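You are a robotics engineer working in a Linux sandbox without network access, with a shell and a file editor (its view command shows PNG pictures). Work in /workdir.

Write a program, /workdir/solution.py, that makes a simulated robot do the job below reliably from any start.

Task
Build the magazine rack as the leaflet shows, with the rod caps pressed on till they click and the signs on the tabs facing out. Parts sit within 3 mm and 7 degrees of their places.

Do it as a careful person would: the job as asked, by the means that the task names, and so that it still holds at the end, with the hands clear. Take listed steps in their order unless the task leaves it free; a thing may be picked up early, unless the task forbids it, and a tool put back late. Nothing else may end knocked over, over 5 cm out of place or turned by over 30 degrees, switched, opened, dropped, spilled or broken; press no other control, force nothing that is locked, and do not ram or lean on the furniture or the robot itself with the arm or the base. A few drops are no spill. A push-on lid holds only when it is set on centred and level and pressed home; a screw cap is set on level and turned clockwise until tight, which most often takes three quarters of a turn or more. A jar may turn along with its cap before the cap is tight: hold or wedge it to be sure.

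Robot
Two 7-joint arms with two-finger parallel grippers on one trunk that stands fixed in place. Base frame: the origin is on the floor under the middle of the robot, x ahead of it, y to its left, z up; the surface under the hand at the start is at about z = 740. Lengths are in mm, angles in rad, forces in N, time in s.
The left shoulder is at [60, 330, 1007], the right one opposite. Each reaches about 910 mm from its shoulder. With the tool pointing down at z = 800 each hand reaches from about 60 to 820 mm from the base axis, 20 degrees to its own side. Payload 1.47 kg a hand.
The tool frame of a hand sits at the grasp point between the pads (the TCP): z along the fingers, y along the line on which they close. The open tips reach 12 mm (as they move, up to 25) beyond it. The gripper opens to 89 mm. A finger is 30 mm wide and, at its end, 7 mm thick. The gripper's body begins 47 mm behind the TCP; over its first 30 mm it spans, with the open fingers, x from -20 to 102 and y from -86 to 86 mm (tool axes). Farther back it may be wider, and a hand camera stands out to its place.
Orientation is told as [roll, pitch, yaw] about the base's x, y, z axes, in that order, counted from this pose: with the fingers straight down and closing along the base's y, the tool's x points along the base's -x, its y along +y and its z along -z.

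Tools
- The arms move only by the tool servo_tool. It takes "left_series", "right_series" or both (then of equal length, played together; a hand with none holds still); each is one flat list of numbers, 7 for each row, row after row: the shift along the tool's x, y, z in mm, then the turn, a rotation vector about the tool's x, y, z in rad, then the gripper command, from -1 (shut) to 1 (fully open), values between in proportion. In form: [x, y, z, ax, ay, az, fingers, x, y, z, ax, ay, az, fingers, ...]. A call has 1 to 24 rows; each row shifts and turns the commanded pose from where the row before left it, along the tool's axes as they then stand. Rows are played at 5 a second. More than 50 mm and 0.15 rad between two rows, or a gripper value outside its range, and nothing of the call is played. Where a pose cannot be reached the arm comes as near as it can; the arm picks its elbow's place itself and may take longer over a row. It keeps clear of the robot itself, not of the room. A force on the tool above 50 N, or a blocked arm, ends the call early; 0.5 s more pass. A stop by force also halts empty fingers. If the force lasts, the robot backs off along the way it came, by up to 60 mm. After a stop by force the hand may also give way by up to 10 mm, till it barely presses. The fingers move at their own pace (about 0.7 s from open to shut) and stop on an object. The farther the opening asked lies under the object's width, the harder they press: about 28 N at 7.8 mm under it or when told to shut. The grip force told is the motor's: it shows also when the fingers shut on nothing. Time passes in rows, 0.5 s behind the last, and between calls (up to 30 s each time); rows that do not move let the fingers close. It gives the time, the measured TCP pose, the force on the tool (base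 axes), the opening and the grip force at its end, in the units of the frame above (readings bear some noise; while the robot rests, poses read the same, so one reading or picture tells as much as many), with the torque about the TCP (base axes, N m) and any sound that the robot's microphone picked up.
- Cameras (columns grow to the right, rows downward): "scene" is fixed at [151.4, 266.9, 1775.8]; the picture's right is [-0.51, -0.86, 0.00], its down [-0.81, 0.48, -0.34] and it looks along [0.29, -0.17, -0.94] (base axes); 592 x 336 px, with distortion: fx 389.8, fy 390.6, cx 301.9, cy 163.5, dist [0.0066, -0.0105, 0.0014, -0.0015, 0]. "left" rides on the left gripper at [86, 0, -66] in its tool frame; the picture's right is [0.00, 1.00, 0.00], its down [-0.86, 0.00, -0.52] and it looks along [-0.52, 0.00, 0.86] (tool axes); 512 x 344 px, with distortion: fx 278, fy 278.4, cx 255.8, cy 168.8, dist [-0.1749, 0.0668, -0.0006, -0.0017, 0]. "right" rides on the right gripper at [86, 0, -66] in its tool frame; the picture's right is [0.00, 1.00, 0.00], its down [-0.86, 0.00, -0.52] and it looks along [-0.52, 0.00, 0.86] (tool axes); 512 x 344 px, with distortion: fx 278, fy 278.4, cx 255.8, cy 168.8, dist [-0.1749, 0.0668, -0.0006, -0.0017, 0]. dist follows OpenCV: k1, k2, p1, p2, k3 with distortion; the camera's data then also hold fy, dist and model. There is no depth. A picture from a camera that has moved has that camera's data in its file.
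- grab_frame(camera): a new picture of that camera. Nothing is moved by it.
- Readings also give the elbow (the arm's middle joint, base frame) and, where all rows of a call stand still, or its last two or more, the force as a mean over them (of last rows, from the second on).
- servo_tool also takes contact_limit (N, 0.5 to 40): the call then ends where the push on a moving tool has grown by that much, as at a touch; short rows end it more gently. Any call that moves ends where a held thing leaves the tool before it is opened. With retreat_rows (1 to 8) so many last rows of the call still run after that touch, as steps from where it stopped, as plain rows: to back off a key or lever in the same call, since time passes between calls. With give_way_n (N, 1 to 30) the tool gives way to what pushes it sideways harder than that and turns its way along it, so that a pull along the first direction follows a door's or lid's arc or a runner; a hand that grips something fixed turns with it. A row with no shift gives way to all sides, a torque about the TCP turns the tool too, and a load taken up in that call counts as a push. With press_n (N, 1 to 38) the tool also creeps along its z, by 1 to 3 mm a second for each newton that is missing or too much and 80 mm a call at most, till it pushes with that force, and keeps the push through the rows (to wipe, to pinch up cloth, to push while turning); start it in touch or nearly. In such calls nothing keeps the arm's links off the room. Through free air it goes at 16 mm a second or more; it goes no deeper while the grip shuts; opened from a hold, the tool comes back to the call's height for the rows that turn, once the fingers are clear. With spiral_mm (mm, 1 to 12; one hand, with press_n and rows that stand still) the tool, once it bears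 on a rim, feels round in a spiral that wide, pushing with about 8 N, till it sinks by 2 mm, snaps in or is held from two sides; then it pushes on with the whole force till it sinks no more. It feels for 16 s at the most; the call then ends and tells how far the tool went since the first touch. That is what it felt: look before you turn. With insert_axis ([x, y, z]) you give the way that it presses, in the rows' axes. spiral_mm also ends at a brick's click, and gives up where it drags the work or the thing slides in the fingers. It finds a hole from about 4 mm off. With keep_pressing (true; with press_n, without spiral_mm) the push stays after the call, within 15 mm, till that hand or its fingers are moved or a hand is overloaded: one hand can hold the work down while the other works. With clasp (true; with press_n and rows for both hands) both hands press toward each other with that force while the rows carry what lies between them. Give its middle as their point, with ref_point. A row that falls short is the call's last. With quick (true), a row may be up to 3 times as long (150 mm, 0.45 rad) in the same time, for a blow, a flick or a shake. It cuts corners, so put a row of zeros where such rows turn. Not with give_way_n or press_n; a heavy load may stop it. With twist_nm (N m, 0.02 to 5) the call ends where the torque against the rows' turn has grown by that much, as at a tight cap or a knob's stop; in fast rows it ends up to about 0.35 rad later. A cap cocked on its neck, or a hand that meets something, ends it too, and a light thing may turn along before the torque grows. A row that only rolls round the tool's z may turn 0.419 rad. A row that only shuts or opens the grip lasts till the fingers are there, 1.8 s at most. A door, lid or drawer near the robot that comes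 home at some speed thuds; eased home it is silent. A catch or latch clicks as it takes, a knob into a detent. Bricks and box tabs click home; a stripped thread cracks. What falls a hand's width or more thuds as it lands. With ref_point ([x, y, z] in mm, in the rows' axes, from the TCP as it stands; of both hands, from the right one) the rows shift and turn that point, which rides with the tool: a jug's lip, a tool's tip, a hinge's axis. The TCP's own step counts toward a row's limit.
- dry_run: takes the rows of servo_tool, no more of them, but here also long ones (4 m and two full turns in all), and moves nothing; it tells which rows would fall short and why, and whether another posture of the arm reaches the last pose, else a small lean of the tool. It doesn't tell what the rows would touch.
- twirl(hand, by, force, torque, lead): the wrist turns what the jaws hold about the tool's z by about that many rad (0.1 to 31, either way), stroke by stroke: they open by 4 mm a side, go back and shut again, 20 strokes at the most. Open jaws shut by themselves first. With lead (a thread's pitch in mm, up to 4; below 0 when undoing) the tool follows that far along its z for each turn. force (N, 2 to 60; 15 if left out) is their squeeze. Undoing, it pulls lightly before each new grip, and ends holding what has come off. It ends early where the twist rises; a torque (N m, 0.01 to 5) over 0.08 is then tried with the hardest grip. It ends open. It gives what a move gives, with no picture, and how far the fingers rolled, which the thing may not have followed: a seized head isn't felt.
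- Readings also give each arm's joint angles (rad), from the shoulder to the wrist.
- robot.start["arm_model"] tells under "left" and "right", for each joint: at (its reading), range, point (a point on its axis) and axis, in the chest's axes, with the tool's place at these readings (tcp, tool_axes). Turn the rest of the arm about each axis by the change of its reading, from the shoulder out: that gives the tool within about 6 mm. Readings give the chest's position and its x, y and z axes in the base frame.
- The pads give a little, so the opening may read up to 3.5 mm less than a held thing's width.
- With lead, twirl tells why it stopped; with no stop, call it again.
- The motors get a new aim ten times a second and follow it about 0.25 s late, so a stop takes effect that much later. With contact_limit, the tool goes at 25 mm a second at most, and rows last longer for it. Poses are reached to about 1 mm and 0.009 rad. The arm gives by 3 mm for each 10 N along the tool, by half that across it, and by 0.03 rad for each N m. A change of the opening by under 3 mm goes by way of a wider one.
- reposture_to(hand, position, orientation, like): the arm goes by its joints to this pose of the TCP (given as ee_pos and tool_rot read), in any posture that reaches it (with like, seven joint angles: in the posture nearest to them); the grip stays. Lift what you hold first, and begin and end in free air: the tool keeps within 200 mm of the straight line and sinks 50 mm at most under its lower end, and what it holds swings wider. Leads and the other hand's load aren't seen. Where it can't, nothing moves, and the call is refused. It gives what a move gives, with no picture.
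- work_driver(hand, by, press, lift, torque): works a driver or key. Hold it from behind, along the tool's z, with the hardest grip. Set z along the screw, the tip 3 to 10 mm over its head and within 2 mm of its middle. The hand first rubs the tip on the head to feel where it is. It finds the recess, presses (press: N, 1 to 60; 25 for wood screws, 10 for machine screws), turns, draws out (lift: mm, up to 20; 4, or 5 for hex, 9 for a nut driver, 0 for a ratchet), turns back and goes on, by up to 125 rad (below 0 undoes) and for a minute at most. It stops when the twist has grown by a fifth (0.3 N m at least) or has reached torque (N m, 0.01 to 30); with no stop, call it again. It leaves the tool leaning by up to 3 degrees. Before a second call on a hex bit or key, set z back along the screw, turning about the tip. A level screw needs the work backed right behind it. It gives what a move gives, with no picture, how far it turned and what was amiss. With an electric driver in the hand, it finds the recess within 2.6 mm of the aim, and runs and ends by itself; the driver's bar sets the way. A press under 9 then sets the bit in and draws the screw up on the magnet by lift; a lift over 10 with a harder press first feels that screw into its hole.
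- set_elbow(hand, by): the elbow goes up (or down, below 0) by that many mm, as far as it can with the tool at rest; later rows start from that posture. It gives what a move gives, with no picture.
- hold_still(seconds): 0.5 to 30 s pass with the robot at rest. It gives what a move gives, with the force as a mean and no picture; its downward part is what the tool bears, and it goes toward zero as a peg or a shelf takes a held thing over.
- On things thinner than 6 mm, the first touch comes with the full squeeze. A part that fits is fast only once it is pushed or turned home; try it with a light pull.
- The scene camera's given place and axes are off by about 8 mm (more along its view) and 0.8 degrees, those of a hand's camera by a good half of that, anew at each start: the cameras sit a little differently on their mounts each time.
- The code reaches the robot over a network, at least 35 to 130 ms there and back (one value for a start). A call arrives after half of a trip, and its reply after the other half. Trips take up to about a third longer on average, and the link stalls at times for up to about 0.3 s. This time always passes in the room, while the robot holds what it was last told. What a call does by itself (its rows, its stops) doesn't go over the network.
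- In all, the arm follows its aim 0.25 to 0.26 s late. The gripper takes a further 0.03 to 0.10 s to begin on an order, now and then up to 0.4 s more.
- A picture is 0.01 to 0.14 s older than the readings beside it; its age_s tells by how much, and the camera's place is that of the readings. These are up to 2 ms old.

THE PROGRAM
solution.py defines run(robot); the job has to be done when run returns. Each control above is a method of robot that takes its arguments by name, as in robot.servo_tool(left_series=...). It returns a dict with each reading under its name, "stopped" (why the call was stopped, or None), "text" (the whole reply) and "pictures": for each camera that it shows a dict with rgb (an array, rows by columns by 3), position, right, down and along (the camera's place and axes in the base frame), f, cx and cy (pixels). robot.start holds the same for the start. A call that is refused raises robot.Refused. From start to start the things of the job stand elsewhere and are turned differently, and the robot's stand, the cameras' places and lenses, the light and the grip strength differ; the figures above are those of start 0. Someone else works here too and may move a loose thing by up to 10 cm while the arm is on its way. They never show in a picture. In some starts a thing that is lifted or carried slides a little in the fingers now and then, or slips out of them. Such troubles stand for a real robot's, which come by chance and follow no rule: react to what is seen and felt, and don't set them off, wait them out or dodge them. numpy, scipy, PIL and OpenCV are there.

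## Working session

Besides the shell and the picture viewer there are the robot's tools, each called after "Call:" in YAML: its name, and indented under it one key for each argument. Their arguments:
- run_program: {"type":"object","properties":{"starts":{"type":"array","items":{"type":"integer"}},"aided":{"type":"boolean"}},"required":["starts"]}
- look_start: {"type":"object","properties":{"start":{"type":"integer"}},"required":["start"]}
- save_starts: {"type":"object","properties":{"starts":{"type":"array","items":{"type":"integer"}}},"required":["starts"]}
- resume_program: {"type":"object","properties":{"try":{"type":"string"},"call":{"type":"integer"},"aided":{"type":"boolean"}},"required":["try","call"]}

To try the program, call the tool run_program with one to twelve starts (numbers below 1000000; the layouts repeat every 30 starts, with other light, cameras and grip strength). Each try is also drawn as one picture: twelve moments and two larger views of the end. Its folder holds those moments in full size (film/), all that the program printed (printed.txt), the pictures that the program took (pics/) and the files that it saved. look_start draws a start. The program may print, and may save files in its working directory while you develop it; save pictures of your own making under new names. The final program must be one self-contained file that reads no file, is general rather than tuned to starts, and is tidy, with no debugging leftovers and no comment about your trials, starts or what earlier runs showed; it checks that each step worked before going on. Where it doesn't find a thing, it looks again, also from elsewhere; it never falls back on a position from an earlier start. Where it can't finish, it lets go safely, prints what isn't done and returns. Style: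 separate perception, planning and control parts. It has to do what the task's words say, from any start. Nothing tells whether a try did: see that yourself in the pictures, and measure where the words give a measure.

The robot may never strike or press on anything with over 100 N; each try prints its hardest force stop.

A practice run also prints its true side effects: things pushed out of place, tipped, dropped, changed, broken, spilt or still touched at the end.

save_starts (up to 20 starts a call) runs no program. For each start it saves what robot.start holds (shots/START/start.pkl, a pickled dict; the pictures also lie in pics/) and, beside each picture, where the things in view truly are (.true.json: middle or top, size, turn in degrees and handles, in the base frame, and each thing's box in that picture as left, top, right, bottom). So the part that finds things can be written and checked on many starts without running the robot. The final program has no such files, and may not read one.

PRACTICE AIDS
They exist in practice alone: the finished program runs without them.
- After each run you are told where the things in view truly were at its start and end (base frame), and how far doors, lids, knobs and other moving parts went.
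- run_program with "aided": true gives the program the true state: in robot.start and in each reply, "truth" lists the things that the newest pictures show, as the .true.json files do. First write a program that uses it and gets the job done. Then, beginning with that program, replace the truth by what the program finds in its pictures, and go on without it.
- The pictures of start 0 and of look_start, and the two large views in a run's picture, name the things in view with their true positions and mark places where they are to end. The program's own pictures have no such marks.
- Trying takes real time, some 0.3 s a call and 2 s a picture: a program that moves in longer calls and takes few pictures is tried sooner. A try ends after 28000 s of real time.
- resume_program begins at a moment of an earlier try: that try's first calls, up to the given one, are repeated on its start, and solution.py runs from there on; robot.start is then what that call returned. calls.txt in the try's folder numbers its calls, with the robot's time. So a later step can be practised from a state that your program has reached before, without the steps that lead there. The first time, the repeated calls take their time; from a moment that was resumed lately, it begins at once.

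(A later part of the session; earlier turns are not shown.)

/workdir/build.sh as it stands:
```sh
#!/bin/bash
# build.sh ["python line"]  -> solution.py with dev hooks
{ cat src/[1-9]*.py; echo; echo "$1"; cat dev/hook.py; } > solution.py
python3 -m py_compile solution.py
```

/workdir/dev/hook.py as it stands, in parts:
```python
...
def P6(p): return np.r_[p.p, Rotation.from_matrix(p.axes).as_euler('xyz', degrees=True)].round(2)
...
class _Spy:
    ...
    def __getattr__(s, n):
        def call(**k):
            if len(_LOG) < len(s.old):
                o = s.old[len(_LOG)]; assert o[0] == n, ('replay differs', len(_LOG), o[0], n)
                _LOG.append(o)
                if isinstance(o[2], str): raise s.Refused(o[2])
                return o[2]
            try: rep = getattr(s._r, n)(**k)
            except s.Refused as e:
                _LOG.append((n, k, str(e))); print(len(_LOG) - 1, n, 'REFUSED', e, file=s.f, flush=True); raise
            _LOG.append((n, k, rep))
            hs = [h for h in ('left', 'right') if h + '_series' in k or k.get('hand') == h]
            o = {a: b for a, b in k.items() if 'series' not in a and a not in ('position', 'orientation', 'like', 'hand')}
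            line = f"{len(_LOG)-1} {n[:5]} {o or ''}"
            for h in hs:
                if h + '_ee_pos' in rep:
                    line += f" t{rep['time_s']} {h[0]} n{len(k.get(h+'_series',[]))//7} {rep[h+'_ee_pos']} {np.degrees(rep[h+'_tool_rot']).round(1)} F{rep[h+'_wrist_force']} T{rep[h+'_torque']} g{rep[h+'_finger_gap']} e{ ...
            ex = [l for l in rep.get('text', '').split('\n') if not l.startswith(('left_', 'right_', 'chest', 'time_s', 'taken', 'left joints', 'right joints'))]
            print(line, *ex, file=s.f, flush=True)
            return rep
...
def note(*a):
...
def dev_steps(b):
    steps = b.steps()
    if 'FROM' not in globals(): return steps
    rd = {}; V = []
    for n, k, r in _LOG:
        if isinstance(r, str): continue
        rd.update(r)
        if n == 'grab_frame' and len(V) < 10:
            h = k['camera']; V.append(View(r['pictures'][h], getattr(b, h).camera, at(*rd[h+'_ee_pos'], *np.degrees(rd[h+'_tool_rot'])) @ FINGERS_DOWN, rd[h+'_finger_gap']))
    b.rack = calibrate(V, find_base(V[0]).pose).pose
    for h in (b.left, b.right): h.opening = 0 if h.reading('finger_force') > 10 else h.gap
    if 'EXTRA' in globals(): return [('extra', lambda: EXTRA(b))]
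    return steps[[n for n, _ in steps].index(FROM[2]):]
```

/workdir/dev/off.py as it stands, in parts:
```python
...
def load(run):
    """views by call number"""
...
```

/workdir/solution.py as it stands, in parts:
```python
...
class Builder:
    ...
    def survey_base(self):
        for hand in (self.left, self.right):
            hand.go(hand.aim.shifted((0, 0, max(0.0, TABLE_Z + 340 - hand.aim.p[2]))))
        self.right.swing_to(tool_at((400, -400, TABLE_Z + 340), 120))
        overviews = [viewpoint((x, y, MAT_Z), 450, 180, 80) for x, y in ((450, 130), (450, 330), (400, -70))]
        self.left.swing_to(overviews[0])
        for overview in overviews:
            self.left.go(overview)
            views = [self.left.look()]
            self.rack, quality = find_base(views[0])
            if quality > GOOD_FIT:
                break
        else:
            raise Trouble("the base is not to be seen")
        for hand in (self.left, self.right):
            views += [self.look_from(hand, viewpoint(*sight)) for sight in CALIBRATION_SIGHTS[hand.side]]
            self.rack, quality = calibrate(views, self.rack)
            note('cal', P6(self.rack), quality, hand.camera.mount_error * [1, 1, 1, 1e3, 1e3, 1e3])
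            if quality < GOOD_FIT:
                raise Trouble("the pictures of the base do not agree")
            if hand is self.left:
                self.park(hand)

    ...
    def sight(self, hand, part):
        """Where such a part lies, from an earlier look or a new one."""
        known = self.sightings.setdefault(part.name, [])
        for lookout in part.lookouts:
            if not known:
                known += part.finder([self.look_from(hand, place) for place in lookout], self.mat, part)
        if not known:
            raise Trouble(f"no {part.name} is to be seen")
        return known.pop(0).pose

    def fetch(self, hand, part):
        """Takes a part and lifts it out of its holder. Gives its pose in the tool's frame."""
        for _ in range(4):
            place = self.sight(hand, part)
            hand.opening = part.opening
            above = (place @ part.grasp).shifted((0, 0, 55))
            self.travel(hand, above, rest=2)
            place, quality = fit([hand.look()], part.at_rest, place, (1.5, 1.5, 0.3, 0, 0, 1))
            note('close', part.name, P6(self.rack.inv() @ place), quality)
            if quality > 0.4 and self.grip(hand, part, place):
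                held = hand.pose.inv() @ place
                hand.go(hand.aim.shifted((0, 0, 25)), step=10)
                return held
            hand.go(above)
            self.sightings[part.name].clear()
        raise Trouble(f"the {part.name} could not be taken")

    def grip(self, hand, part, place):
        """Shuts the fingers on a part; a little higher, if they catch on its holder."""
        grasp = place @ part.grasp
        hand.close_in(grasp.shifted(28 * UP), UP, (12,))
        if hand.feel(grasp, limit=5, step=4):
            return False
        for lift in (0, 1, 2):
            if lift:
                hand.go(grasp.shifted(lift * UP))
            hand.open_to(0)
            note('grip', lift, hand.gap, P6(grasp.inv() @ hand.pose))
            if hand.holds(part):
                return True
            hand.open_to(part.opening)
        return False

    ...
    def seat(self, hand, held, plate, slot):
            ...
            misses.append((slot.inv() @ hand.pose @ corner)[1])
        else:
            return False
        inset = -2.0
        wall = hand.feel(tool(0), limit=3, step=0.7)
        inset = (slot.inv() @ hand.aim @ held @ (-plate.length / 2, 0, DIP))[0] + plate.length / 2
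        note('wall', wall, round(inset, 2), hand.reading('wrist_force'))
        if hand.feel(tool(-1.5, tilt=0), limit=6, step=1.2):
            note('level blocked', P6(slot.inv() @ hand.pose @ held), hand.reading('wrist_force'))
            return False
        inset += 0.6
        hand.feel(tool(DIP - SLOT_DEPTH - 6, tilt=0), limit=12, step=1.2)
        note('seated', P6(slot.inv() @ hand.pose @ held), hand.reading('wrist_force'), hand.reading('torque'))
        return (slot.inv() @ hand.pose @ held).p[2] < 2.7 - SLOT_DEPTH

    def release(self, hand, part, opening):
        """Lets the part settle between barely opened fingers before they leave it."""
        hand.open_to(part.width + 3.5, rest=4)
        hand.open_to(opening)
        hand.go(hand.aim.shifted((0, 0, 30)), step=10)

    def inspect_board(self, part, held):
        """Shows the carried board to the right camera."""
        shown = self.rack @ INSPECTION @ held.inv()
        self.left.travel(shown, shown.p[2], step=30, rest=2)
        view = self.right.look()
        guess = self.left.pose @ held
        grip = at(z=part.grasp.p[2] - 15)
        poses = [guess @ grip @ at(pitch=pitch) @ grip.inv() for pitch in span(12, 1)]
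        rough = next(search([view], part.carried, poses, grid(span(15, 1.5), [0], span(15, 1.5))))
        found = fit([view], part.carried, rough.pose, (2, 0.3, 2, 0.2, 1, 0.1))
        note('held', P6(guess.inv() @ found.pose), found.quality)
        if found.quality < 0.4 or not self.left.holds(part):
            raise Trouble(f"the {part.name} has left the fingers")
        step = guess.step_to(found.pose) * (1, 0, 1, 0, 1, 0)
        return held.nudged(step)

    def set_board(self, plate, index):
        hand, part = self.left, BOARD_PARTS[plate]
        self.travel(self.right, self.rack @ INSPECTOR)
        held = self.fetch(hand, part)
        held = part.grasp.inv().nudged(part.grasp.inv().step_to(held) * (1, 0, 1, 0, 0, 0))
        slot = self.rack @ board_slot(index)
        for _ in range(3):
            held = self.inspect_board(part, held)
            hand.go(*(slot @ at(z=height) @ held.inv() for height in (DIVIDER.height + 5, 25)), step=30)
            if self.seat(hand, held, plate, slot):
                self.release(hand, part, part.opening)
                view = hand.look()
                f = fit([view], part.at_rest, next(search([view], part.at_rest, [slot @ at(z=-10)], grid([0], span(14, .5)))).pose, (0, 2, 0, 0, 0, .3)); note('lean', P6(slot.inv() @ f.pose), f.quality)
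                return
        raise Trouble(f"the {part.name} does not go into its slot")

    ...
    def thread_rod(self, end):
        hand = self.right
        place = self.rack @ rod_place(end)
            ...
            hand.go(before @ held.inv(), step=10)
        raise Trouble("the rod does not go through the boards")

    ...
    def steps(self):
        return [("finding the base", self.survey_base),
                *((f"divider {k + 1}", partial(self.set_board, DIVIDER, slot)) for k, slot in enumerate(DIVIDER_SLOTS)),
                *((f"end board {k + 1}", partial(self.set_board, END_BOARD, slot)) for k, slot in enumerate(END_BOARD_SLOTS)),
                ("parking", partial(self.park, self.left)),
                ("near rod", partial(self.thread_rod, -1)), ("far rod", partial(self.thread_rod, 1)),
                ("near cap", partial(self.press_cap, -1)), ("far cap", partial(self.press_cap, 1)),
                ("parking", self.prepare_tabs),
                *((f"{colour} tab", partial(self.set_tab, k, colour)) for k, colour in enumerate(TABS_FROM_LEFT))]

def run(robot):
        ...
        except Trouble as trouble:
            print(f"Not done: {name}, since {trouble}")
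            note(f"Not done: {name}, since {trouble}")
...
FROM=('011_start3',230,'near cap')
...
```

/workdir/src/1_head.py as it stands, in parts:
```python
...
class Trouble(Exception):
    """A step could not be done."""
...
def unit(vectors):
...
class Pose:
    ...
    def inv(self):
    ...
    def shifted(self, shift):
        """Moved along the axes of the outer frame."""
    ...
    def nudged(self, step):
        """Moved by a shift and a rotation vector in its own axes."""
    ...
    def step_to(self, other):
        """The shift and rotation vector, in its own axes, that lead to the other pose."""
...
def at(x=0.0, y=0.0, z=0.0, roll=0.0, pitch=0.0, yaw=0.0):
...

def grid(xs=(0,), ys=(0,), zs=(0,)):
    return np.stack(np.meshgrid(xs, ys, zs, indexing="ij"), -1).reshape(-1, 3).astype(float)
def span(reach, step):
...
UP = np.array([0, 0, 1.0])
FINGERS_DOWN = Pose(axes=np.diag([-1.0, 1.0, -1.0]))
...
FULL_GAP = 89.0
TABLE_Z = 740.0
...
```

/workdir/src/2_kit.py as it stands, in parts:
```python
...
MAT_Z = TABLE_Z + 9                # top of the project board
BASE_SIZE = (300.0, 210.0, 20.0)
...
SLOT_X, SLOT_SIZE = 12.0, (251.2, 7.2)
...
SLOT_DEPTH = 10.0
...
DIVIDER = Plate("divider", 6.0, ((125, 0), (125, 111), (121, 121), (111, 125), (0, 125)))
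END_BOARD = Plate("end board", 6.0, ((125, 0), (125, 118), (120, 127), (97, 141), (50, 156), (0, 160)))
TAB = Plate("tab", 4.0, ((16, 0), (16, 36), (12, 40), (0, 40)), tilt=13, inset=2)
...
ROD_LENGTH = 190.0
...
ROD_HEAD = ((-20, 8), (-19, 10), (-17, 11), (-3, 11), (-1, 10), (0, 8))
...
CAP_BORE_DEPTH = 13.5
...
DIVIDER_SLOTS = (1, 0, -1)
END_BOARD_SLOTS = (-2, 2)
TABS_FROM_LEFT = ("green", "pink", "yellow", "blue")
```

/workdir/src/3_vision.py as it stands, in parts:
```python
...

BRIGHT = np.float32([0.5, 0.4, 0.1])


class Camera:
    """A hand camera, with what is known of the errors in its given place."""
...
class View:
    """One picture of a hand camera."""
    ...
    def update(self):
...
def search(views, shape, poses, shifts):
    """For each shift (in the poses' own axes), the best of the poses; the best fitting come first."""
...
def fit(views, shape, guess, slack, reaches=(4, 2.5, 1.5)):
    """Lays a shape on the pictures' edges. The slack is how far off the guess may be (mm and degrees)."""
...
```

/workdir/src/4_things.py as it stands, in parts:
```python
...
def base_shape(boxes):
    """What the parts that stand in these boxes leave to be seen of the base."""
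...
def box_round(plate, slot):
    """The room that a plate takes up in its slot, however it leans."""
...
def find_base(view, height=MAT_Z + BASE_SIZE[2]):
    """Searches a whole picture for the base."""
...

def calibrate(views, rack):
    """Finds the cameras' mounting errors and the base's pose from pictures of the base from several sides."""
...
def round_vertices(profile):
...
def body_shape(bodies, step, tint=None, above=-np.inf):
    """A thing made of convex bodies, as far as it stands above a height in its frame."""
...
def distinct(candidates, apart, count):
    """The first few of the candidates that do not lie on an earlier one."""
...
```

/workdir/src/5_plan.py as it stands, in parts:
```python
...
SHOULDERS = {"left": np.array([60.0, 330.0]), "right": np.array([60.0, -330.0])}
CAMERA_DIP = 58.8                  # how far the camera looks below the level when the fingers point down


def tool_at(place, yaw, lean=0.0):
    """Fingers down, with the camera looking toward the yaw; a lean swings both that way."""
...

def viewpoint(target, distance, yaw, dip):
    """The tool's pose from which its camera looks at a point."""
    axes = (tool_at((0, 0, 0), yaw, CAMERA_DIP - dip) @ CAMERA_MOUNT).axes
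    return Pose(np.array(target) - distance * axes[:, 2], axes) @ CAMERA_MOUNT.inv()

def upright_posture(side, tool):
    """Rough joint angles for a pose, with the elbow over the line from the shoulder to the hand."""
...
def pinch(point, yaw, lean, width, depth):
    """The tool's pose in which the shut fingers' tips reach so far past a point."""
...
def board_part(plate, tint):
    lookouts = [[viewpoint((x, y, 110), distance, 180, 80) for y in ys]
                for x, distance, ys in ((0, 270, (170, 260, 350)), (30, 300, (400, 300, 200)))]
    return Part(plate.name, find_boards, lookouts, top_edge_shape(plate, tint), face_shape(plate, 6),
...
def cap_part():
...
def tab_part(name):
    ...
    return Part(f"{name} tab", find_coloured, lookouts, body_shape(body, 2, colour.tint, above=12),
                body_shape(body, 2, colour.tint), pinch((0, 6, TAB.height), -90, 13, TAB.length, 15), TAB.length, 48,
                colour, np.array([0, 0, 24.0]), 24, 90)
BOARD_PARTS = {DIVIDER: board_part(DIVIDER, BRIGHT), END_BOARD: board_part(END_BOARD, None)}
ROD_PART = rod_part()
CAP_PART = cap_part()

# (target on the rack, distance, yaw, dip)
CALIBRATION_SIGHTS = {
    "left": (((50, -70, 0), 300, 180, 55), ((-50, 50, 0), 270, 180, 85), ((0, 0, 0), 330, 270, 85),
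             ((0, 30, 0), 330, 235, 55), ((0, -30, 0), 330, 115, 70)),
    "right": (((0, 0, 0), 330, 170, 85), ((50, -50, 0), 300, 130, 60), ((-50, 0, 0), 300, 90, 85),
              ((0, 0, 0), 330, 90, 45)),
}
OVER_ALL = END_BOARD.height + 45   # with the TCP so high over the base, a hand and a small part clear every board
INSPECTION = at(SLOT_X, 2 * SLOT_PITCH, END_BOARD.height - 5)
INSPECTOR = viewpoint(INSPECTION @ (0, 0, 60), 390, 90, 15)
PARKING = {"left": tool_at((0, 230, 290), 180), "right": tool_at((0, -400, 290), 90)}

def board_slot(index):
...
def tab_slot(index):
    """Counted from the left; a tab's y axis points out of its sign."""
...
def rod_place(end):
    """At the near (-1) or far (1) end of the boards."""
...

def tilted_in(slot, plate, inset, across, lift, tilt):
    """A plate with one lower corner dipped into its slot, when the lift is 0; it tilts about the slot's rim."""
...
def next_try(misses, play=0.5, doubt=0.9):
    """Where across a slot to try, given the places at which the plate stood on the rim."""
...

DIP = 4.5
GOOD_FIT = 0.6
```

View /tmp/a.png

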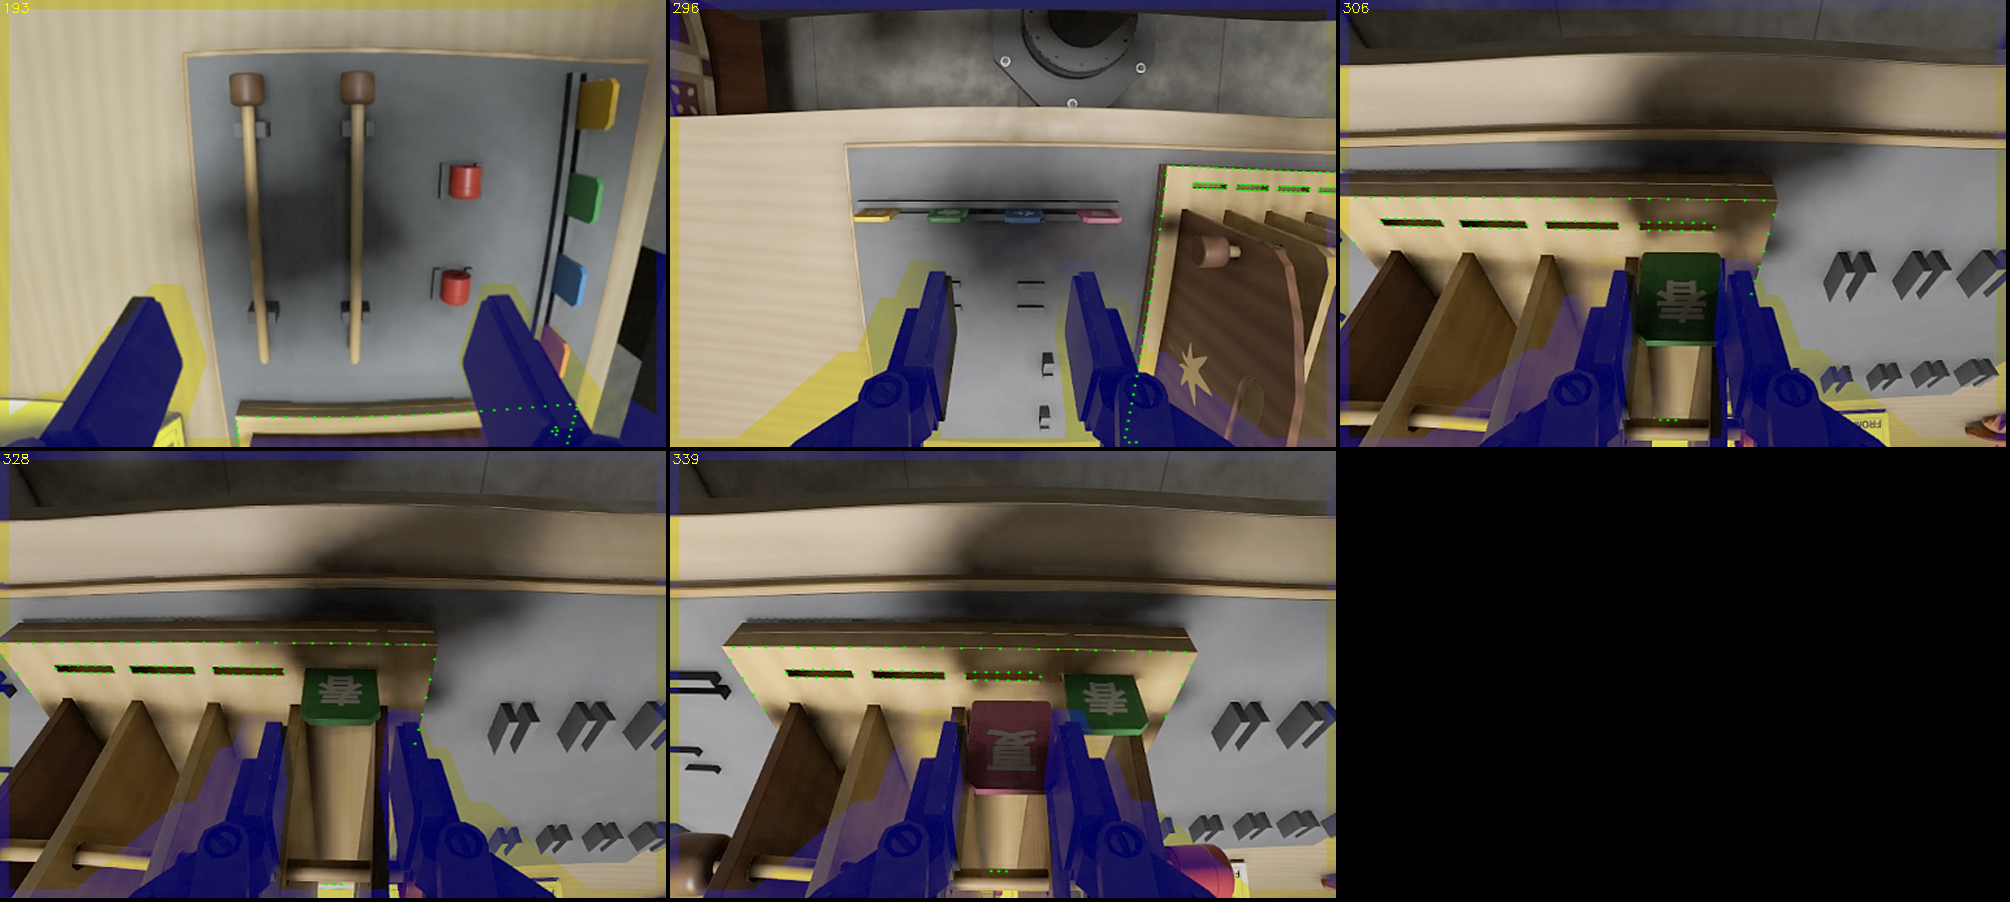

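```bash
cd /workdir && python3 - <<'E'
import json,glob,collections
c=collections.Counter()
for f in glob.glob('shots/*/**/*.true.json',recursive=True):
    d=json.load(open(f))
    items=d if isinstance(d,list) else d.get('things',d)
    for t in items:
        if isinstance(t,dict) and t.get('name') in('season tab','rod cap','tie rod','divider','end board','rack base'):
            c[(t['name'],str(t.get('turn_deg',t.get('turn'))))]+=1
print(c); print(f, json.dumps(d)[:700])
E
cp -r src dev/src_v1
```

```text
Counter({('season tab', 'None'): 360, ('divider', 'None'): 270, ('end board', 'None'): 180, ('tie rod', 'None'): 180, ('rod cap', 'None'): 180, ('rack base', 'None'): 90})
shots/28/pics/000_left.true.json {"time_s": 0.0, "things": [{"name": "end board", "centre": [465.0, 367.0, 829.0], "size": [6.0, 250.0, 160.0], "yaw": -90.0, "tilt": 0, "foot_top_z": [749.0, 909.0], "box": [407, 4, 519, 251]}, {"name": "divider", "centre": [465.0, 415.0, 811.0], "size": [6.0, 250.0, 125.0], "yaw": -90.0, "tilt": 0, "foot_top_z": [749.0, 874.0], "box": [457, 20, 519, 246]}, {"name": "divider", "centre": [465.0, 319.0, 811.0], "size": [6.0, 250.0, 125.0], "yaw": -90.0, "tilt": 0, "foot_top_z": [749.0, 874.0], "box": [373, 0, 488, 250]}, {"name": "divider", "centre": [465.0, 223.0, 811.0], "size": [6.0, 250.0, 125.0], "yaw": -90.0, "tilt": 0, "foot_top_z": [749.0, 874.0], "box": [298, -3, 363, 252]}, {"name": 
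```

```bash
cd /workdir && python3 - <<'E'
import json,glob,collections
c=collections.Counter()
for f in glob.glob('shots/*/**/*scene.true.json',recursive=True):
    d=json.load(open(f))
    for t in d['things']:
        c[(t['name'],t.get('yaw'),t.get('tilt')) if t['name'] in('season tab','rod cap','tie rod','divider','end board','rack base','rack project board') else t['name']]+=1
print(c)
E
```

```text
Counter({('season tab', -90.0, 0): 120, ('divider', -90.0, 0): 90, ('end board', -90.0, 0): 60, ('tie rod', 0.0, 90): 60, ('rod cap', -90.0, 90): 60, ('rack base', -90.0, 0): 30, ('rack project board', -90.0, 0): 30, 'rack leaflet': 19})
```

```bash
cd /workdir && cat > src/6_control.py <<'E'
# ---------------------------------------------------------------------------------------------
# Control: the hands
# ---------------------------------------------------------------------------------------------

MAX_ROWS = 24


class Link:
    """The robot, with its newest readings and the sounds that it has heard."""

    def __init__(self, robot):
        self.robot = robot
        self.readings = dict(robot.start)
        self.sounds = ""

    def call(self, tool, **arguments):
        try:
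            reply = getattr(self.robot, tool)(**arguments)
        except self.robot.Refused as refusal:
            raise Trouble(f"the robot refused {tool}: {refusal}") from refusal
        self.readings.update(reply)
        self.sounds += str(reply.get("heard") or "")
        return reply

    def play(self, moves, **options):
        """Runs one hand or both through poses, one to a row. Tells why they were stopped, if they were."""
        for first in range(0, max(map(len, moves.values())), MAX_ROWS):
            ways = {hand: [hand.aim, *stations[first:first + MAX_ROWS]] for hand, stations in moves.items()}
            series = {f"{hand.side}_series": hand.rows(way) for hand, way in ways.items()}
            stopped = self.call("servo_tool", **series, **options)["stopped"]
            if not stopped and any(distance(hand.pose, way[-1]) > 15 for hand, way in ways.items()):
                stopped = "out of reach"
            for hand, way in ways.items():
                hand.aim = nearest_on(way, hand.pose) if stopped else way[-1]
            if stopped:
                return stopped
        return None

    def together(self, targets, rows, **options):
        """Moves both hands at once, each in a straight line."""
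        return self.play({hand: between(hand.aim, target, rows) for hand, target in targets.items()}, **options)


def between(start, end, count):
    way = start.step_to(end)
    return [start.nudged(way * (k + 1) / count) for k in range(count)]


def nearest_on(way, tool):
    """The commanded pose after a stop: it lies on the rows' line, as far along as the tool got."""
    behind = way[0].shifted(10 * unit(way[0].p - way[1].p))
    line = [pose for a, b in zip([behind, *way], way) for pose in between(a, b, int(10 * distance(a, b)) + 5)]
    nearest = min(line, key=lambda pose: distance(pose, tool))
    return nearest if distance(nearest, tool) < 4 else tool


class Hand:
    """One arm with its gripper and camera."""

    def __init__(self, link, side):
        self.link, self.side = link, side
        self.camera = Camera()
        self.aim = self.pose
        self.opening = FULL_GAP

    def reading(self, name):
        return self.link.readings[f"{self.side}_{name}"]

    @property
    def pose(self):
        return at(*self.reading("ee_pos"), *np.degrees(self.reading("tool_rot"))) @ FINGERS_DOWN

    @property
    def gap(self):
        return self.reading("finger_gap")

    def holds(self, part):
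        return -3.5 < self.gap - part.width < 2

    def look(self):
        picture = self.link.call("grab_frame", camera=self.side)["pictures"][self.side]
        return View(picture, self.camera, self.pose, self.gap)

    def rows(self, way):
        grip = 2 * self.opening / FULL_GAP - 1
        return [float(value) for a, b in zip(way, way[1:]) for value in (*a.step_to(b), grip)]

    def _stations(self, waypoints, step, most=np.inf):
        stations = []
        for start, end in zip((self.aim, *waypoints), waypoints):
            turn = np.linalg.norm(start.step_to(end)[3:])
            count = max(distance(start, end) / step, turn / min(0.14, step / 150))
            stations += between(start, end, int(min(most, np.ceil(count - 1e-3))))
        return stations or [self.aim]

    def go(self, *waypoints, step=40, rest=0):
        """Moves through free air in straight lines, by `step` mm a row.

        The tool scatters about its commanded pose, so each arrival corrects only a share of what it is off.
        """
        stopped = self.link.play({self: self._stations(waypoints, step) + [waypoints[-1]] * rest})
        if stopped:
            raise Trouble(f"the {self.side} hand did not get through: {stopped}")
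        self.aim = self.aim.nudged(0.35 * self.aim.step_to(self.pose))

    def travel(self, target, over, step=40, rest=0):
        """Goes up, across and down, with the TCP no lower than `over` on the way across."""
        corners = [pose.shifted(UP * max(0.0, over - pose.p[2])) for pose in (self.aim, target)]
        self.go(*corners, target, step=step, rest=rest)

    def close_in(self, target, way, distances):
        """Goes to a pose in stages, from a direction, to arrive more exactly."""
        for apart in (*distances, 0):
            self.go(target.shifted(apart * np.asarray(way)), step=20)

    def feel(self, target, limit, step):
        """Moves until the push on the hand has grown by the limit. Tells whether it met something."""
        return bool(self.link.play({self: self._stations([target], step, MAX_ROWS)}, contact_limit=limit))

    def open_to(self, opening, rest=2):
        self.opening = opening
        self.link.play({self: [self.aim] * rest})

    def swing_to(self, target):
        """Goes to a pose by the joints and takes a posture with the elbow up."""
        angles = Rotation.from_matrix(target.axes @ FINGERS_DOWN.axes).as_euler("xyz")
        reply = self.link.call("reposture_to", hand=self.side, position=target.p.tolist(),
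                               orientation=angles.tolist(), like=upright_posture(self.side, target))
        self.aim = self.pose
        if reply["stopped"]:
            raise Trouble(f"the {self.side} arm was stopped: {reply['stopped']}")


E
python3 - <<'E'
s=open('src/1_head.py').read()
s=s.replace('''def grid(xs''','''def distance(a, b):
    return np.linalg.norm(a.p - b.p)


def grid(xs''')
open('src/1_head.py','w').write(s)

s=open('src/3_vision.py').read()
s=s.replace('''BRIGHT = np.float32([0.5, 0.4, 0.1])
''','''BRIGHT = np.float32([0.5, 0.4, 0.1])
GOOD_FIT = 0.6                     # the share of an outline that lies on edges when the thing is there
''')
open('src/3_vision.py','w').write(s)

s=open('src/4_things.py').read()
s=s.replace('''def calibrate(views, rack):''','''def refind_base(views, shape, rack):
    """The base near where it stood or, if it is not there, anywhere around."""
    found = fit(views, shape, rack, (3, 3, 0, 0, 0, 1), reaches=(8, 4, 2.5, 1.5))
    if found.quality > GOOD_FIT:
        return found
    poses = [rack @ at(yaw=yaw) for yaw in span(15, 1.5)]
    candidates = distinct(search(views, shape, poses, grid(span(110, 2.5), span(110, 2.5))), (10, 10, 9), 5)
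    return max((fit(views, shape, rough.pose, (3, 3, 0, 0, 0, 1)) for rough in candidates), key=lambda f: f.quality)


def calibrate(views, rack):''')
s=s.rstrip('\n')+'''


def find_along(views, shape, place, reach):
    """A part of the rack that may have shifted across the boards."""
    rough = next(search(views, shape, [place], grid([0], span(reach, 0.5))))
    return fit(views, shape, rough.pose, (0.5, 2, 0.5, 0, 0, 0.3))


'''
open('src/4_things.py','w').write(s)

s=open('src/5_plan.py').read()
s=s.replace('''

DIP = 4.5
GOOD_FIT = 0.6
''','\n')
s=s.replace('''CAMERA_DIP = 58.8                  # how far the camera looks below the level when the fingers point down
''','''CAMERA_DIP = 58.8                  # how far the camera looks below the level when the fingers point down
DIP = 4.5                          # how deep a tilted plate's corner goes into its slot at first
''')
s=s.replace('def viewpoint(target, distance, yaw, dip):','def viewpoint(target, apart, yaw, dip):').replace('np.array(target) - distance * axes','np.array(target) - apart * axes')
s=s.replace('''viewpoint((x, y, 110), distance, 180, 80) for y in ys]
                for x, distance, ys in''','''viewpoint((x, y, 110), apart, 180, 80) for y in ys]
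                for x, apart, ys in''')
s=s.replace('TAB.length, 15), TAB.length, 48','TAB.length, 12.5), TAB.length, 48')
s=s.replace('''INSPECTOR = viewpoint(INSPECTION @ (0, 0, 60), 390, 90, 15)
''','''INSPECTOR = viewpoint((SLOT_X, 30, 120), 420, 90, 40)
WATCH_POST = viewpoint((SLOT_X, -100, 40), 320, 90, 75)
TOP_VIEWS = [viewpoint((SLOT_X, y, 100), 300, 180, 85) for y in (95, -95)]
''')
s=s.replace('''CAP_PART = cap_part()
''','''CAP_PART = cap_part()
HEAD_SHAPE = body_shape([round_vertices(ROD_HEAD)], 2)
''')
s=s.replace('''def tilted_in(''','''def cap_place(rod):
    return rod @ at(y=ROD_LENGTH - CAP_BORE_DEPTH)


def tilted_in(''')
open('src/5_plan.py','w').write(s)
E
cat > src/7_steps.py <<'E'
# ---------------------------------------------------------------------------------------------
# The job, step by step
# ---------------------------------------------------------------------------------------------

class Builder:
    """Knows the hands, where the rack stands and what is in it, and does the leaflet's steps."""

    def __init__(self, robot):
        self.link = Link(robot)
        self.left, self.right = Hand(self.link, "left"), Hand(self.link, "right")
        self.rack = self.mat = None
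        self.sightings = {}
        self.boards = {}
        self.tabs = {}

    def travel(self, hand, target, **options):
        hand.travel(target, self.rack.p[2] + OVER_ALL, **options)

    def look_from(self, hand, viewpoint_on_rack):
        self.travel(hand, self.rack @ viewpoint_on_rack, rest=2)
        return hand.look()

    def park(self, hand):
        self.travel(hand, self.mat @ at(z=BASE_SIZE[2]) @ PARKING[hand.side])

    # Step 1: the base -------------------------------------------------------------------------

    def survey_base(self):
        for hand in (self.left, self.right):
            hand.go(hand.aim.shifted((0, 0, max(0.0, TABLE_Z + 340 - hand.aim.p[2]))))
        self.right.swing_to(tool_at((400, -400, TABLE_Z + 340), 120))
        overviews = [viewpoint((x, y, MAT_Z), 450, 180, 80) for x, y in ((450, 130), (450, 330), (400, -70))]
        self.left.swing_to(overviews[0])
        for overview in overviews:
            self.left.go(overview)
            views = [self.left.look()]
            self.rack, quality = find_base(views[0])
            if quality > GOOD_FIT:
                break
        else:
            raise Trouble("the base is not to be seen")
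        for hand in (self.left, self.right):
            views += [self.look_from(hand, viewpoint(*sight)) for sight in CALIBRATION_SIGHTS[hand.side]]
            self.rack, quality = calibrate(views, self.rack)
            self.mat = self.rack @ at(z=-BASE_SIZE[2])
            note('cal', P6(self.rack), quality, hand.camera.mount_error * [1, 1, 1, 1e3, 1e3, 1e3])
            if quality < GOOD_FIT:
                raise Trouble("the pictures of the base do not agree")
            if hand is self.left:
                self.park(hand)

    def follow_base(self, *views):
        """Keeps up with the base, which stands loose. Tells whether it is where it was."""
        boxes = [box_round(plate, board_slot(index)) for index, plate in self.boards.items()]
        boxes += [box_round(TAB, tab_slot(index)) for index in self.tabs]
        found = refind_base(views, base_shape(boxes), self.rack)
        corners = grid((-130, 130), (-80, 80))
        shift = np.linalg.norm(found.pose @ corners - self.rack @ corners, axis=1).max()
        note('base', P6(self.rack.inv() @ found.pose)[[0, 1, 5]], round(found.quality, 2))
        if found.quality < GOOD_FIT:
            raise Trouble("the base is not to be seen")
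        if shift > 0.9:
            self.rack = found.pose
        return shift < 5

    # Taking parts -----------------------------------------------------------------------------

    def sight(self, hand, part):
        """Where such a part lies, from an earlier look or a new one."""
        known = self.sightings.setdefault(part.name, [])
        for lookout in part.lookouts:
            if not known:
                known += part.finder([self.look_from(hand, place) for place in lookout], self.mat, part)
        if not known:
            raise Trouble(f"no {part.name} is to be seen")
        return known.pop(0).pose

    def fetch(self, hand, part):
        """Takes a part and lifts it out of its holder. Gives its pose in the tool's frame."""
        for _ in range(4):
            place = self.sight(hand, part)
            hand.opening = part.opening
            above = (place @ part.grasp).shifted((0, 0, 55))
            self.travel(hand, above, rest=2)
            place, quality = fit([hand.look()], part.at_rest, place, (1.5, 1.5, 0.3, 0, 0, 1))
            note('close', part.name, P6(self.rack.inv() @ place), round(quality, 2))
            if quality > 0.4 and self.grip(hand, part, place):
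                held = hand.pose.inv() @ place
                hand.go(hand.aim.shifted((0, 0, 25)), step=10)
                return held
            hand.go(above)
            self.sightings[part.name].clear()
        raise Trouble(f"the {part.name} could not be taken")

    def grip(self, hand, part, place):
        """Shuts the fingers on a part; a little higher, if they catch on its holder."""
        grasp = place @ part.grasp
        hand.close_in(grasp.shifted(28 * UP), UP, (12,))
        if hand.feel(grasp, limit=5, step=4):
            return False
        for lift in (0, 1, 2):
            if lift:
                hand.go(grasp.shifted(lift * UP))
            hand.open_to(0)
            note('grip', lift, hand.gap, P6(grasp.inv() @ hand.pose))
            if hand.holds(part):
                return True
            hand.open_to(part.opening)
        return False

    def measure_held(self, hand, view, part, held, slack):
        guess = hand.pose @ held
        found = fit([view], part.carried, guess, slack, reaches=(8, 4, 2.5, 1.5))
        note('held', P6(guess.inv() @ found.pose), round(found.quality, 2))
        if not hand.holds(part):
            raise Trouble(f"the {part.name} has left the fingers")
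        return hand.pose.inv() @ found.pose

    # Steps 2, 3 and 6: flat parts into slots --------------------------------------------------

    def enter_slot(self, hand, held, plate, slot):
        """Dips one corner into the slot, slides it to the slot's end and levels the plate. Tells whether it is in."""
        inset = plate.inset
        corner = held @ (-plate.length / 2, 0, 0)

        def tool(lift, tilt=plate.tilt):
            return tilted_in(slot, plate, inset, across, lift, tilt) @ held.inv()

        misses = []
        for _ in range(8):
            across = next_try(misses)
            hand.close_in(tool(DIP + 2.5), UP, () if misses else (8, 4))
            blocked = hand.feel(tool(0), limit=3, step=0.7)
            note('peck', round(across, 2), blocked, (slot.inv() @ hand.pose @ corner).round(2), hand.reading('wrist_force'))
            if not blocked:
                break
            misses.append((slot.inv() @ hand.pose @ corner)[1])
        else:
            return False
        inset = -2.0
        wall = hand.feel(tool(0), limit=3, step=0.7)
        inset = (slot.inv() @ hand.aim @ held @ (-plate.length / 2, 0, DIP))[0] + plate.length / 2
        note('wall', wall, round(inset, 2), hand.reading('wrist_force'))
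        if hand.feel(tool(-1, tilt=0), limit=6, step=1.2):
            note('level blocked', P6(slot.inv() @ hand.pose @ held), hand.reading('wrist_force'))
            return False
        inset += 0.6
        hand.feel(tool(-1, tilt=0), limit=6, step=1.2)
        return True

    def release(self, hand, part, opening):
        """Lets the part settle between barely opened fingers before they leave it."""
        hand.open_to(part.width + 3.5, rest=4)
        if opening != hand.opening:
            hand.open_to(opening)
        hand.go(hand.aim.shifted((0, 0, 30)), step=10)

    def inspect_board(self, part, held):
        """Shows the carried board to the right camera."""
        shown = self.rack @ INSPECTION @ held.inv()
        self.left.travel(shown, shown.p[2], step=30, rest=2)
        view = self.right.look()
        self.follow_base(view)
        guess = self.left.pose @ held
        grip = at(z=part.grasp.p[2] - 15)
        poses = [guess @ grip @ at(pitch=pitch) @ grip.inv() for pitch in span(12, 1)]
        rough = next(search([view], part.carried, poses, grid(span(15, 1.5), [0], span(15, 1.5))))
        found = fit([view], part.carried, rough.pose, (2, 0.3, 2, 0.2, 1, 0.1))
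        note('held', P6(guess.inv() @ found.pose), round(found.quality, 2))
        if found.quality < 0.4 or not self.left.holds(part):
            raise Trouble(f"the {part.name} has left the fingers")
        step = guess.step_to(found.pose) * (1, 0, 1, 0, 1, 0)
        return held.nudged(step)

    def set_board(self, plate, index):
        hand, part = self.left, BOARD_PARTS[plate]
        self.travel(self.right, self.rack @ INSPECTOR)
        held = self.fetch(hand, part)
        held = part.grasp.inv().nudged(part.grasp.inv().step_to(held) * (1, 0, 1, 0, 0, 0))
        for _ in range(3):
            held = self.inspect_board(part, held)
            slot = self.rack @ board_slot(index)
            hand.go(*(slot @ at(z=height) @ held.inv() for height in (DIVIDER.height + 5, 25)), step=30)
            if self.enter_slot(hand, held, plate, slot):
                hand.feel(hand.aim.shifted(-10 * UP), limit=10, step=1.2)
                note('seated', P6(slot.inv() @ hand.pose @ held), hand.reading('wrist_force'), hand.reading('torque'))
                if (slot.inv() @ hand.pose @ held).p[2] < 2.7 - SLOT_DEPTH:
                    self.release(hand, part, part.opening)
                    self.boards[index] = plate
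                    return
        raise Trouble(f"the {part.name} does not go into its slot")

    def set_tab(self, index, colour):
        hand = self.tab_hand
        part = tab_part(colour)
        held = self.fetch(hand, part)
        for _ in range(3):
            self.travel(hand, self.rack @ tab_slot(index) @ at(z=DIP + 10) @ held.inv(), step=30, rest=2)
            view = hand.look()
            held = self.measure_held(hand, view, part, held, (2, 2, 2, 5, 3, 1))
            if self.follow_base(view) and self.enter_slot(hand, held, TAB, self.rack @ tab_slot(index)):
                break
        else:
            raise Trouble(f"the {part.name} does not go into its slot")
        note('level', P6((self.rack @ tab_slot(index)).inv() @ hand.pose @ held), hand.reading('wrist_force'), hand.reading('torque'))
        self.release(hand, part, part.width + 3.5)
        self.tabs[index] = part
        seated = self.rack @ tab_slot(index) @ at(z=-SLOT_DEPTH)
        f = fit([hand.look()], part.at_rest, seated, (1, 0.5, 3, 3, 3, 1), reaches=(8, 4, 2.5, 1.5)); note('tab', P6(seated.inv() @ f.pose), round(f.quality, 2))
        on_top = seated @ pinch((0, 6, TAB.height), -90, 13, 0, 1.4)
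        hand.opening = 0
        hand.go(on_top.shifted(12 * UP), rest=3)
        met = hand.feel(on_top.shifted(-4 * UP), limit=5, step=1.2)
        note('pressed', met, P6(on_top.inv() @ hand.pose), (hand.pose.p - on_top.p).round(2), hand.reading('wrist_force'))
        hand.go(on_top.shifted(25 * UP), step=15)

    # Step 4: the rods -------------------------------------------------------------------------

    def thread_rod(self, end):
        hand = self.right
        self.follow_base(self.look_from(hand, WATCH_POST))
        held = self.fetch(hand, ROD_PART)
        place = self.rack @ rod_place(end)
        before = place @ at(y=-ROD_LENGTH - 15)
        hand.go(before @ at(y=-30) @ held.inv(), before @ held.inv(), step=30, rest=2)
        for _ in range(3):
            held = self.measure_held(hand, hand.look(), ROD_PART, held, (0.5, 0.5, 1.5, 2, 0, 1))
            hand.close_in(before @ at(y=10) @ held.inv(), -place.axes[:, 1], (10, 5))
            blocked = hand.feel(place @ at(y=-1) @ held.inv(), limit=6, step=5)
            note('rod', blocked, P6(place.inv() @ hand.pose @ held), hand.reading('wrist_force'), hand.reading('torque'))
            if (place.inv() @ hand.pose @ held).p[1] > -3:
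                self.leave(hand, ROD_PART)
                return
            hand.go(before @ held.inv(), step=10)
        raise Trouble("the rod does not go through the boards")

    def leave(self, hand, part):
        hand.open_to(part.opening)
        hand.go(hand.aim @ at(z=-50), step=15)

    def take_rod(self, end):
        """Grips a rod that lies in the rack by its head and brings it to its place. Gives that place."""
        hand = self.right
        hand.opening = ROD_PART.opening
        view = self.look_from(hand, WATCH_POST)
        self.follow_base(view)
        head = find_along([view], HEAD_SHAPE, self.rack @ rod_place(end) @ at(z=-0.7), 16)
        note('head', P6((self.rack @ rod_place(end)).inv() @ head.pose), round(head.quality, 2))
        place = self.rack @ rod_place(end) @ at(y=-1)
        grasp = place @ at(y=place.step_to(head.pose)[1]) @ ROD_PART.grasp
        self.travel(hand, grasp @ at(z=-60))
        hand.go(grasp @ at(z=-30))
        if not hand.feel(grasp, limit=5, step=5):
            hand.open_to(0)
        if not hand.holds(ROD_PART):
            raise Trouble("the rod's head could not be gripped")
        hand.go(place @ ROD_PART.grasp, step=3)
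        return place

    # Step 5: the caps -------------------------------------------------------------------------

    def press_cap(self, end):
        hand, backer = self.left, self.right
        self.park(backer)
        held = self.fetch(hand, CAP_PART)
        self.travel(hand, cap_place(self.rack @ rod_place(end)) @ at(y=60) @ held.inv(), step=35)
        rod = self.take_rod(end)
        place, inward = cap_place(rod), -rod.axes[:, 1]
        st = lambda t: note(t, P6(place.inv() @ hand.pose @ held), hand.reading('wrist_force'), backer.reading('wrist_force'), (rod.inv() @ backer.pose @ ROD_PART.grasp.inv()).p, self.link.sounds)
        hand.go(place @ at(y=45) @ held.inv(), rest=2)
        held = self.measure_held(hand, hand.look(), CAP_PART, held, (0.5, 1.5, 1.5, 4, 0, 1))
        hand.close_in(place @ at(y=20) @ held.inv(), -inward, (12, 6))
        self.link.sounds = ""
        st(hand.feel(place @ at(y=2) @ held.inv(), limit=8, step=1.5))
        for _ in range(6):
            if "snap" in self.link.sounds:
                break
            st(self.link.together({hand: hand.aim.shifted(1.5 * inward), backer: backer.aim.shifted(-1.5 * inward)}, 2))
        back = (rod @ ROD_PART.grasp).p - backer.pose.p
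        self.link.together({h: h.aim.shifted(h.pose.p + back - h.aim.p) for h in (hand, backer)}, 4)
        st('eased')
        if "snap" not in self.link.sounds:
            raise Trouble("the cap does not click")
        self.leave(hand, CAP_PART)
        self.leave(backer, ROD_PART)
        note('sounds', self.link.sounds)

    # Setting the rack straight ----------------------------------------------------------------

    def true_up(self):
        self.park(self.right)
        for _ in range(12):
            views = [self.look_from(self.left, place) for place in TOP_VIEWS]
            self.follow_base(*views)
            leans = {}
            for index, plate in self.boards.items():
                seated = self.rack @ board_slot(index) @ at(z=-SLOT_DEPTH)
                found = find_along(views, BOARD_PARTS[plate].at_rest, seated, 19)
                leans[index] = seated.step_to(found.pose)[1]
                note('  lean', index, P6(seated.inv() @ found.pose)[:3], round(found.quality, 2))
            for end in (-1, 1):
                rod = self.rack @ rod_place(end) @ at(z=-0.7)
                head = find_along(views[1:], HEAD_SHAPE, rod, 16); cap = find_along(views[:1], CAP_PART.at_rest, cap_place(rod), 16)
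                note('  rod', end, P6(rod.inv() @ head.pose)[:3], round(head.quality, 2), P6(cap_place(rod).inv() @ cap.pose)[:3], round(cap.quality, 2))
            worst = max(leans, key=lambda index: abs(leans[index]))
            if abs(leans[worst]) < 2.5:
                return
            self.straighten(worst, leans[worst])
        raise Trouble("the boards do not stay upright")

    def straighten(self, index, lean):
        """Takes a board's top loosely between the fingers and brings it over its slot."""
        hand, plate = self.left, self.boards[index]
        top = self.rack @ board_slot(index) @ at(z=plate.height - SLOT_DEPTH)
        grasp = pinch((0, 0, 0), 180, 0, plate.thickness, 8)
        hand.opening = 20
        self.travel(hand, top @ at(y=lean, z=25) @ grasp)
        if not hand.feel(top @ at(y=lean) @ grasp, limit=4, step=4):
            hand.open_to(plate.thickness + 3.5)
            hand.go(top @ at(y=-1.5 * np.sign(lean)) @ grasp, step=2, rest=2)
            hand.open_to(18)
        hand.go(hand.aim.shifted(25 * UP), step=10)

    def prepare_tabs(self):
        self.tab_hand, idle = (self.left, self.right) if self.rack.p[1] < 135 else (self.right, self.left)
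        self.park(self.left)
        self.park(self.right)
        if idle is self.right:
            idle.go(tool_at((450, -600, 1080), 90))
        self.tab_hand.swing_to(self.rack @ tool_at((-60, -150, 310), 0))

    def steps(self):
        return [("finding the base", self.survey_base),
                *((f"divider {k + 1}", partial(self.set_board, DIVIDER, slot)) for k, slot in enumerate(DIVIDER_SLOTS)),
                *((f"end board {k + 1}", partial(self.set_board, END_BOARD, slot)) for k, slot in enumerate(END_BOARD_SLOTS)),
                ("parking", partial(self.park, self.left)),
                ("near rod", partial(self.thread_rod, -1)), ("far rod", partial(self.thread_rod, 1)),
                ("near cap", partial(self.press_cap, -1)), ("far cap", partial(self.press_cap, 1)),
                ("true", self.true_up),
                ("prep", self.prepare_tabs),
                *((f"{colour} tab", partial(self.set_tab, k, colour)) for k, colour in enumerate(TABS_FROM_LEFT))]


def run(robot):
    builder = Builder(robot)
    for name, step in dev_steps(builder):
        note('=====', name)
        try:
            step()
        except Trouble as trouble:
            print(f"Not done: {name}, since {trouble}")
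            note(f"Not done: {name}, since {trouble}")
            return
        if name == globals().get('LAST'): return
E
python3 - <<'E'
s=open('dev/hook.py').read()
s=s.replace('''    for h in (b.left, b.right): h.opening''','''    b.mat = b.rack @ at(z=-20)
    done = [n for n, _ in steps][:[n for n, _ in steps].index(FROM[2])]
    for n, f in steps:
        if n in done and n.startswith(('divider', 'end board')): b.boards[f.args[1]] = f.args[0]
        if n in done and n.endswith(' tab'): b.tabs[f.args[0]] = tab_part(f.args[1])
    b.tab_hand = b.left if b.rack.p[1] < 135 else b.right
    for h in (b.left, b.right): h.opening''')
open('dev/hook.py','w').write(s)
E
./build.sh "FROM=('011_start3',230,'near cap')"
```

```text
(no output)
```

Call:
resume_program:
  try: "011_start3"
  call: 230

```text
start 3: the program ran to its end; ended at 567 s after 145 calls; force stops 0; side effects: none; picture: runs/016_start3/film.png
truly, at the start (base frame, mm): end board middle [465.0, 367.0, 829.0], turned -90.0 degrees; divider middle [465.0, 415.0, 811.0], turned -90.0 degrees; divider middle [465.0, 319.0, 811.0], turned -90.0 degrees; divider middle [465.0, 223.0, 811.0], turned -90.0 degrees; end board middle [465.0, 271.0, 829.0], turned -90.0 degrees; tie rod middle [516.0, -205.0, 767.0], turned 0.0 degrees; tie rod middle [586.0, -205.0, 767.0], turned 0.0 degrees; season tab middle [355.0, -231.0, 769.0], turned -90.0 degrees; season tab middle [355.0, -105.0, 769.0], turned -90.0 degrees; season tab middle [355.0, -294.0, 769.0], turned -90.0 degrees; season tab middle [355.0, -168.0, 769.0], turned -90.0 degrees; rod cap middle [440.0, -159.0, 760.0], turned -90.0 degrees; rod cap middle [440.0, -239.0, 760.0], turned -90.0 degrees; rack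 base middle [465.0, 60.0, 759.0], turned -90.0 degrees; rack project board middle [465.0, 60.0, 754.0], turned -90.0 degrees; rack leaflet middle [784.0, 187.0, 873.0], turned -93.0 degrees
truly, at the end (base frame, mm): end board middle [477.0, -23.0, 839.0], turned -90.0 degrees; divider middle [477.0, 18.0, 821.0], turned -90.0 degrees; divider middle [476.0, 102.0, 821.0], turned -90.0 degrees; divider middle [476.0, 60.0, 821.0], turned -90.0 degrees; end board middle [476.0, 144.0, 839.0], turned -90.0 degrees; tie rod middle [589.0, 55.0, 843.0], turned 0.0 degrees; tie rod middle [365.0, 55.0, 843.0], turned 0.0 degrees; season tab middle [331.0, 123.0, 779.0], turned -90.0 degrees; season tab middle [331.0, 81.0, 779.0], turned -90.0 degrees; season tab middle [354.0, -294.0, 769.0], turned -90.0 degrees; season tab middle [354.0, -168.0, 769.0], turned -90.0 degrees; rod cap middle [589.0, 158.0, 843.0], turned 1.0 degrees; rod cap middle [365.0, 158.0, 843.0], turned 179.0 degrees; rack base middle [464.0, 60.0, 759.0], turned -90.0 degrees; rack project board middle [465.0, 60.0, 754.0], turned -90.0 degrees
Not done: yellow tab, since no yellow tab is to be seen
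```

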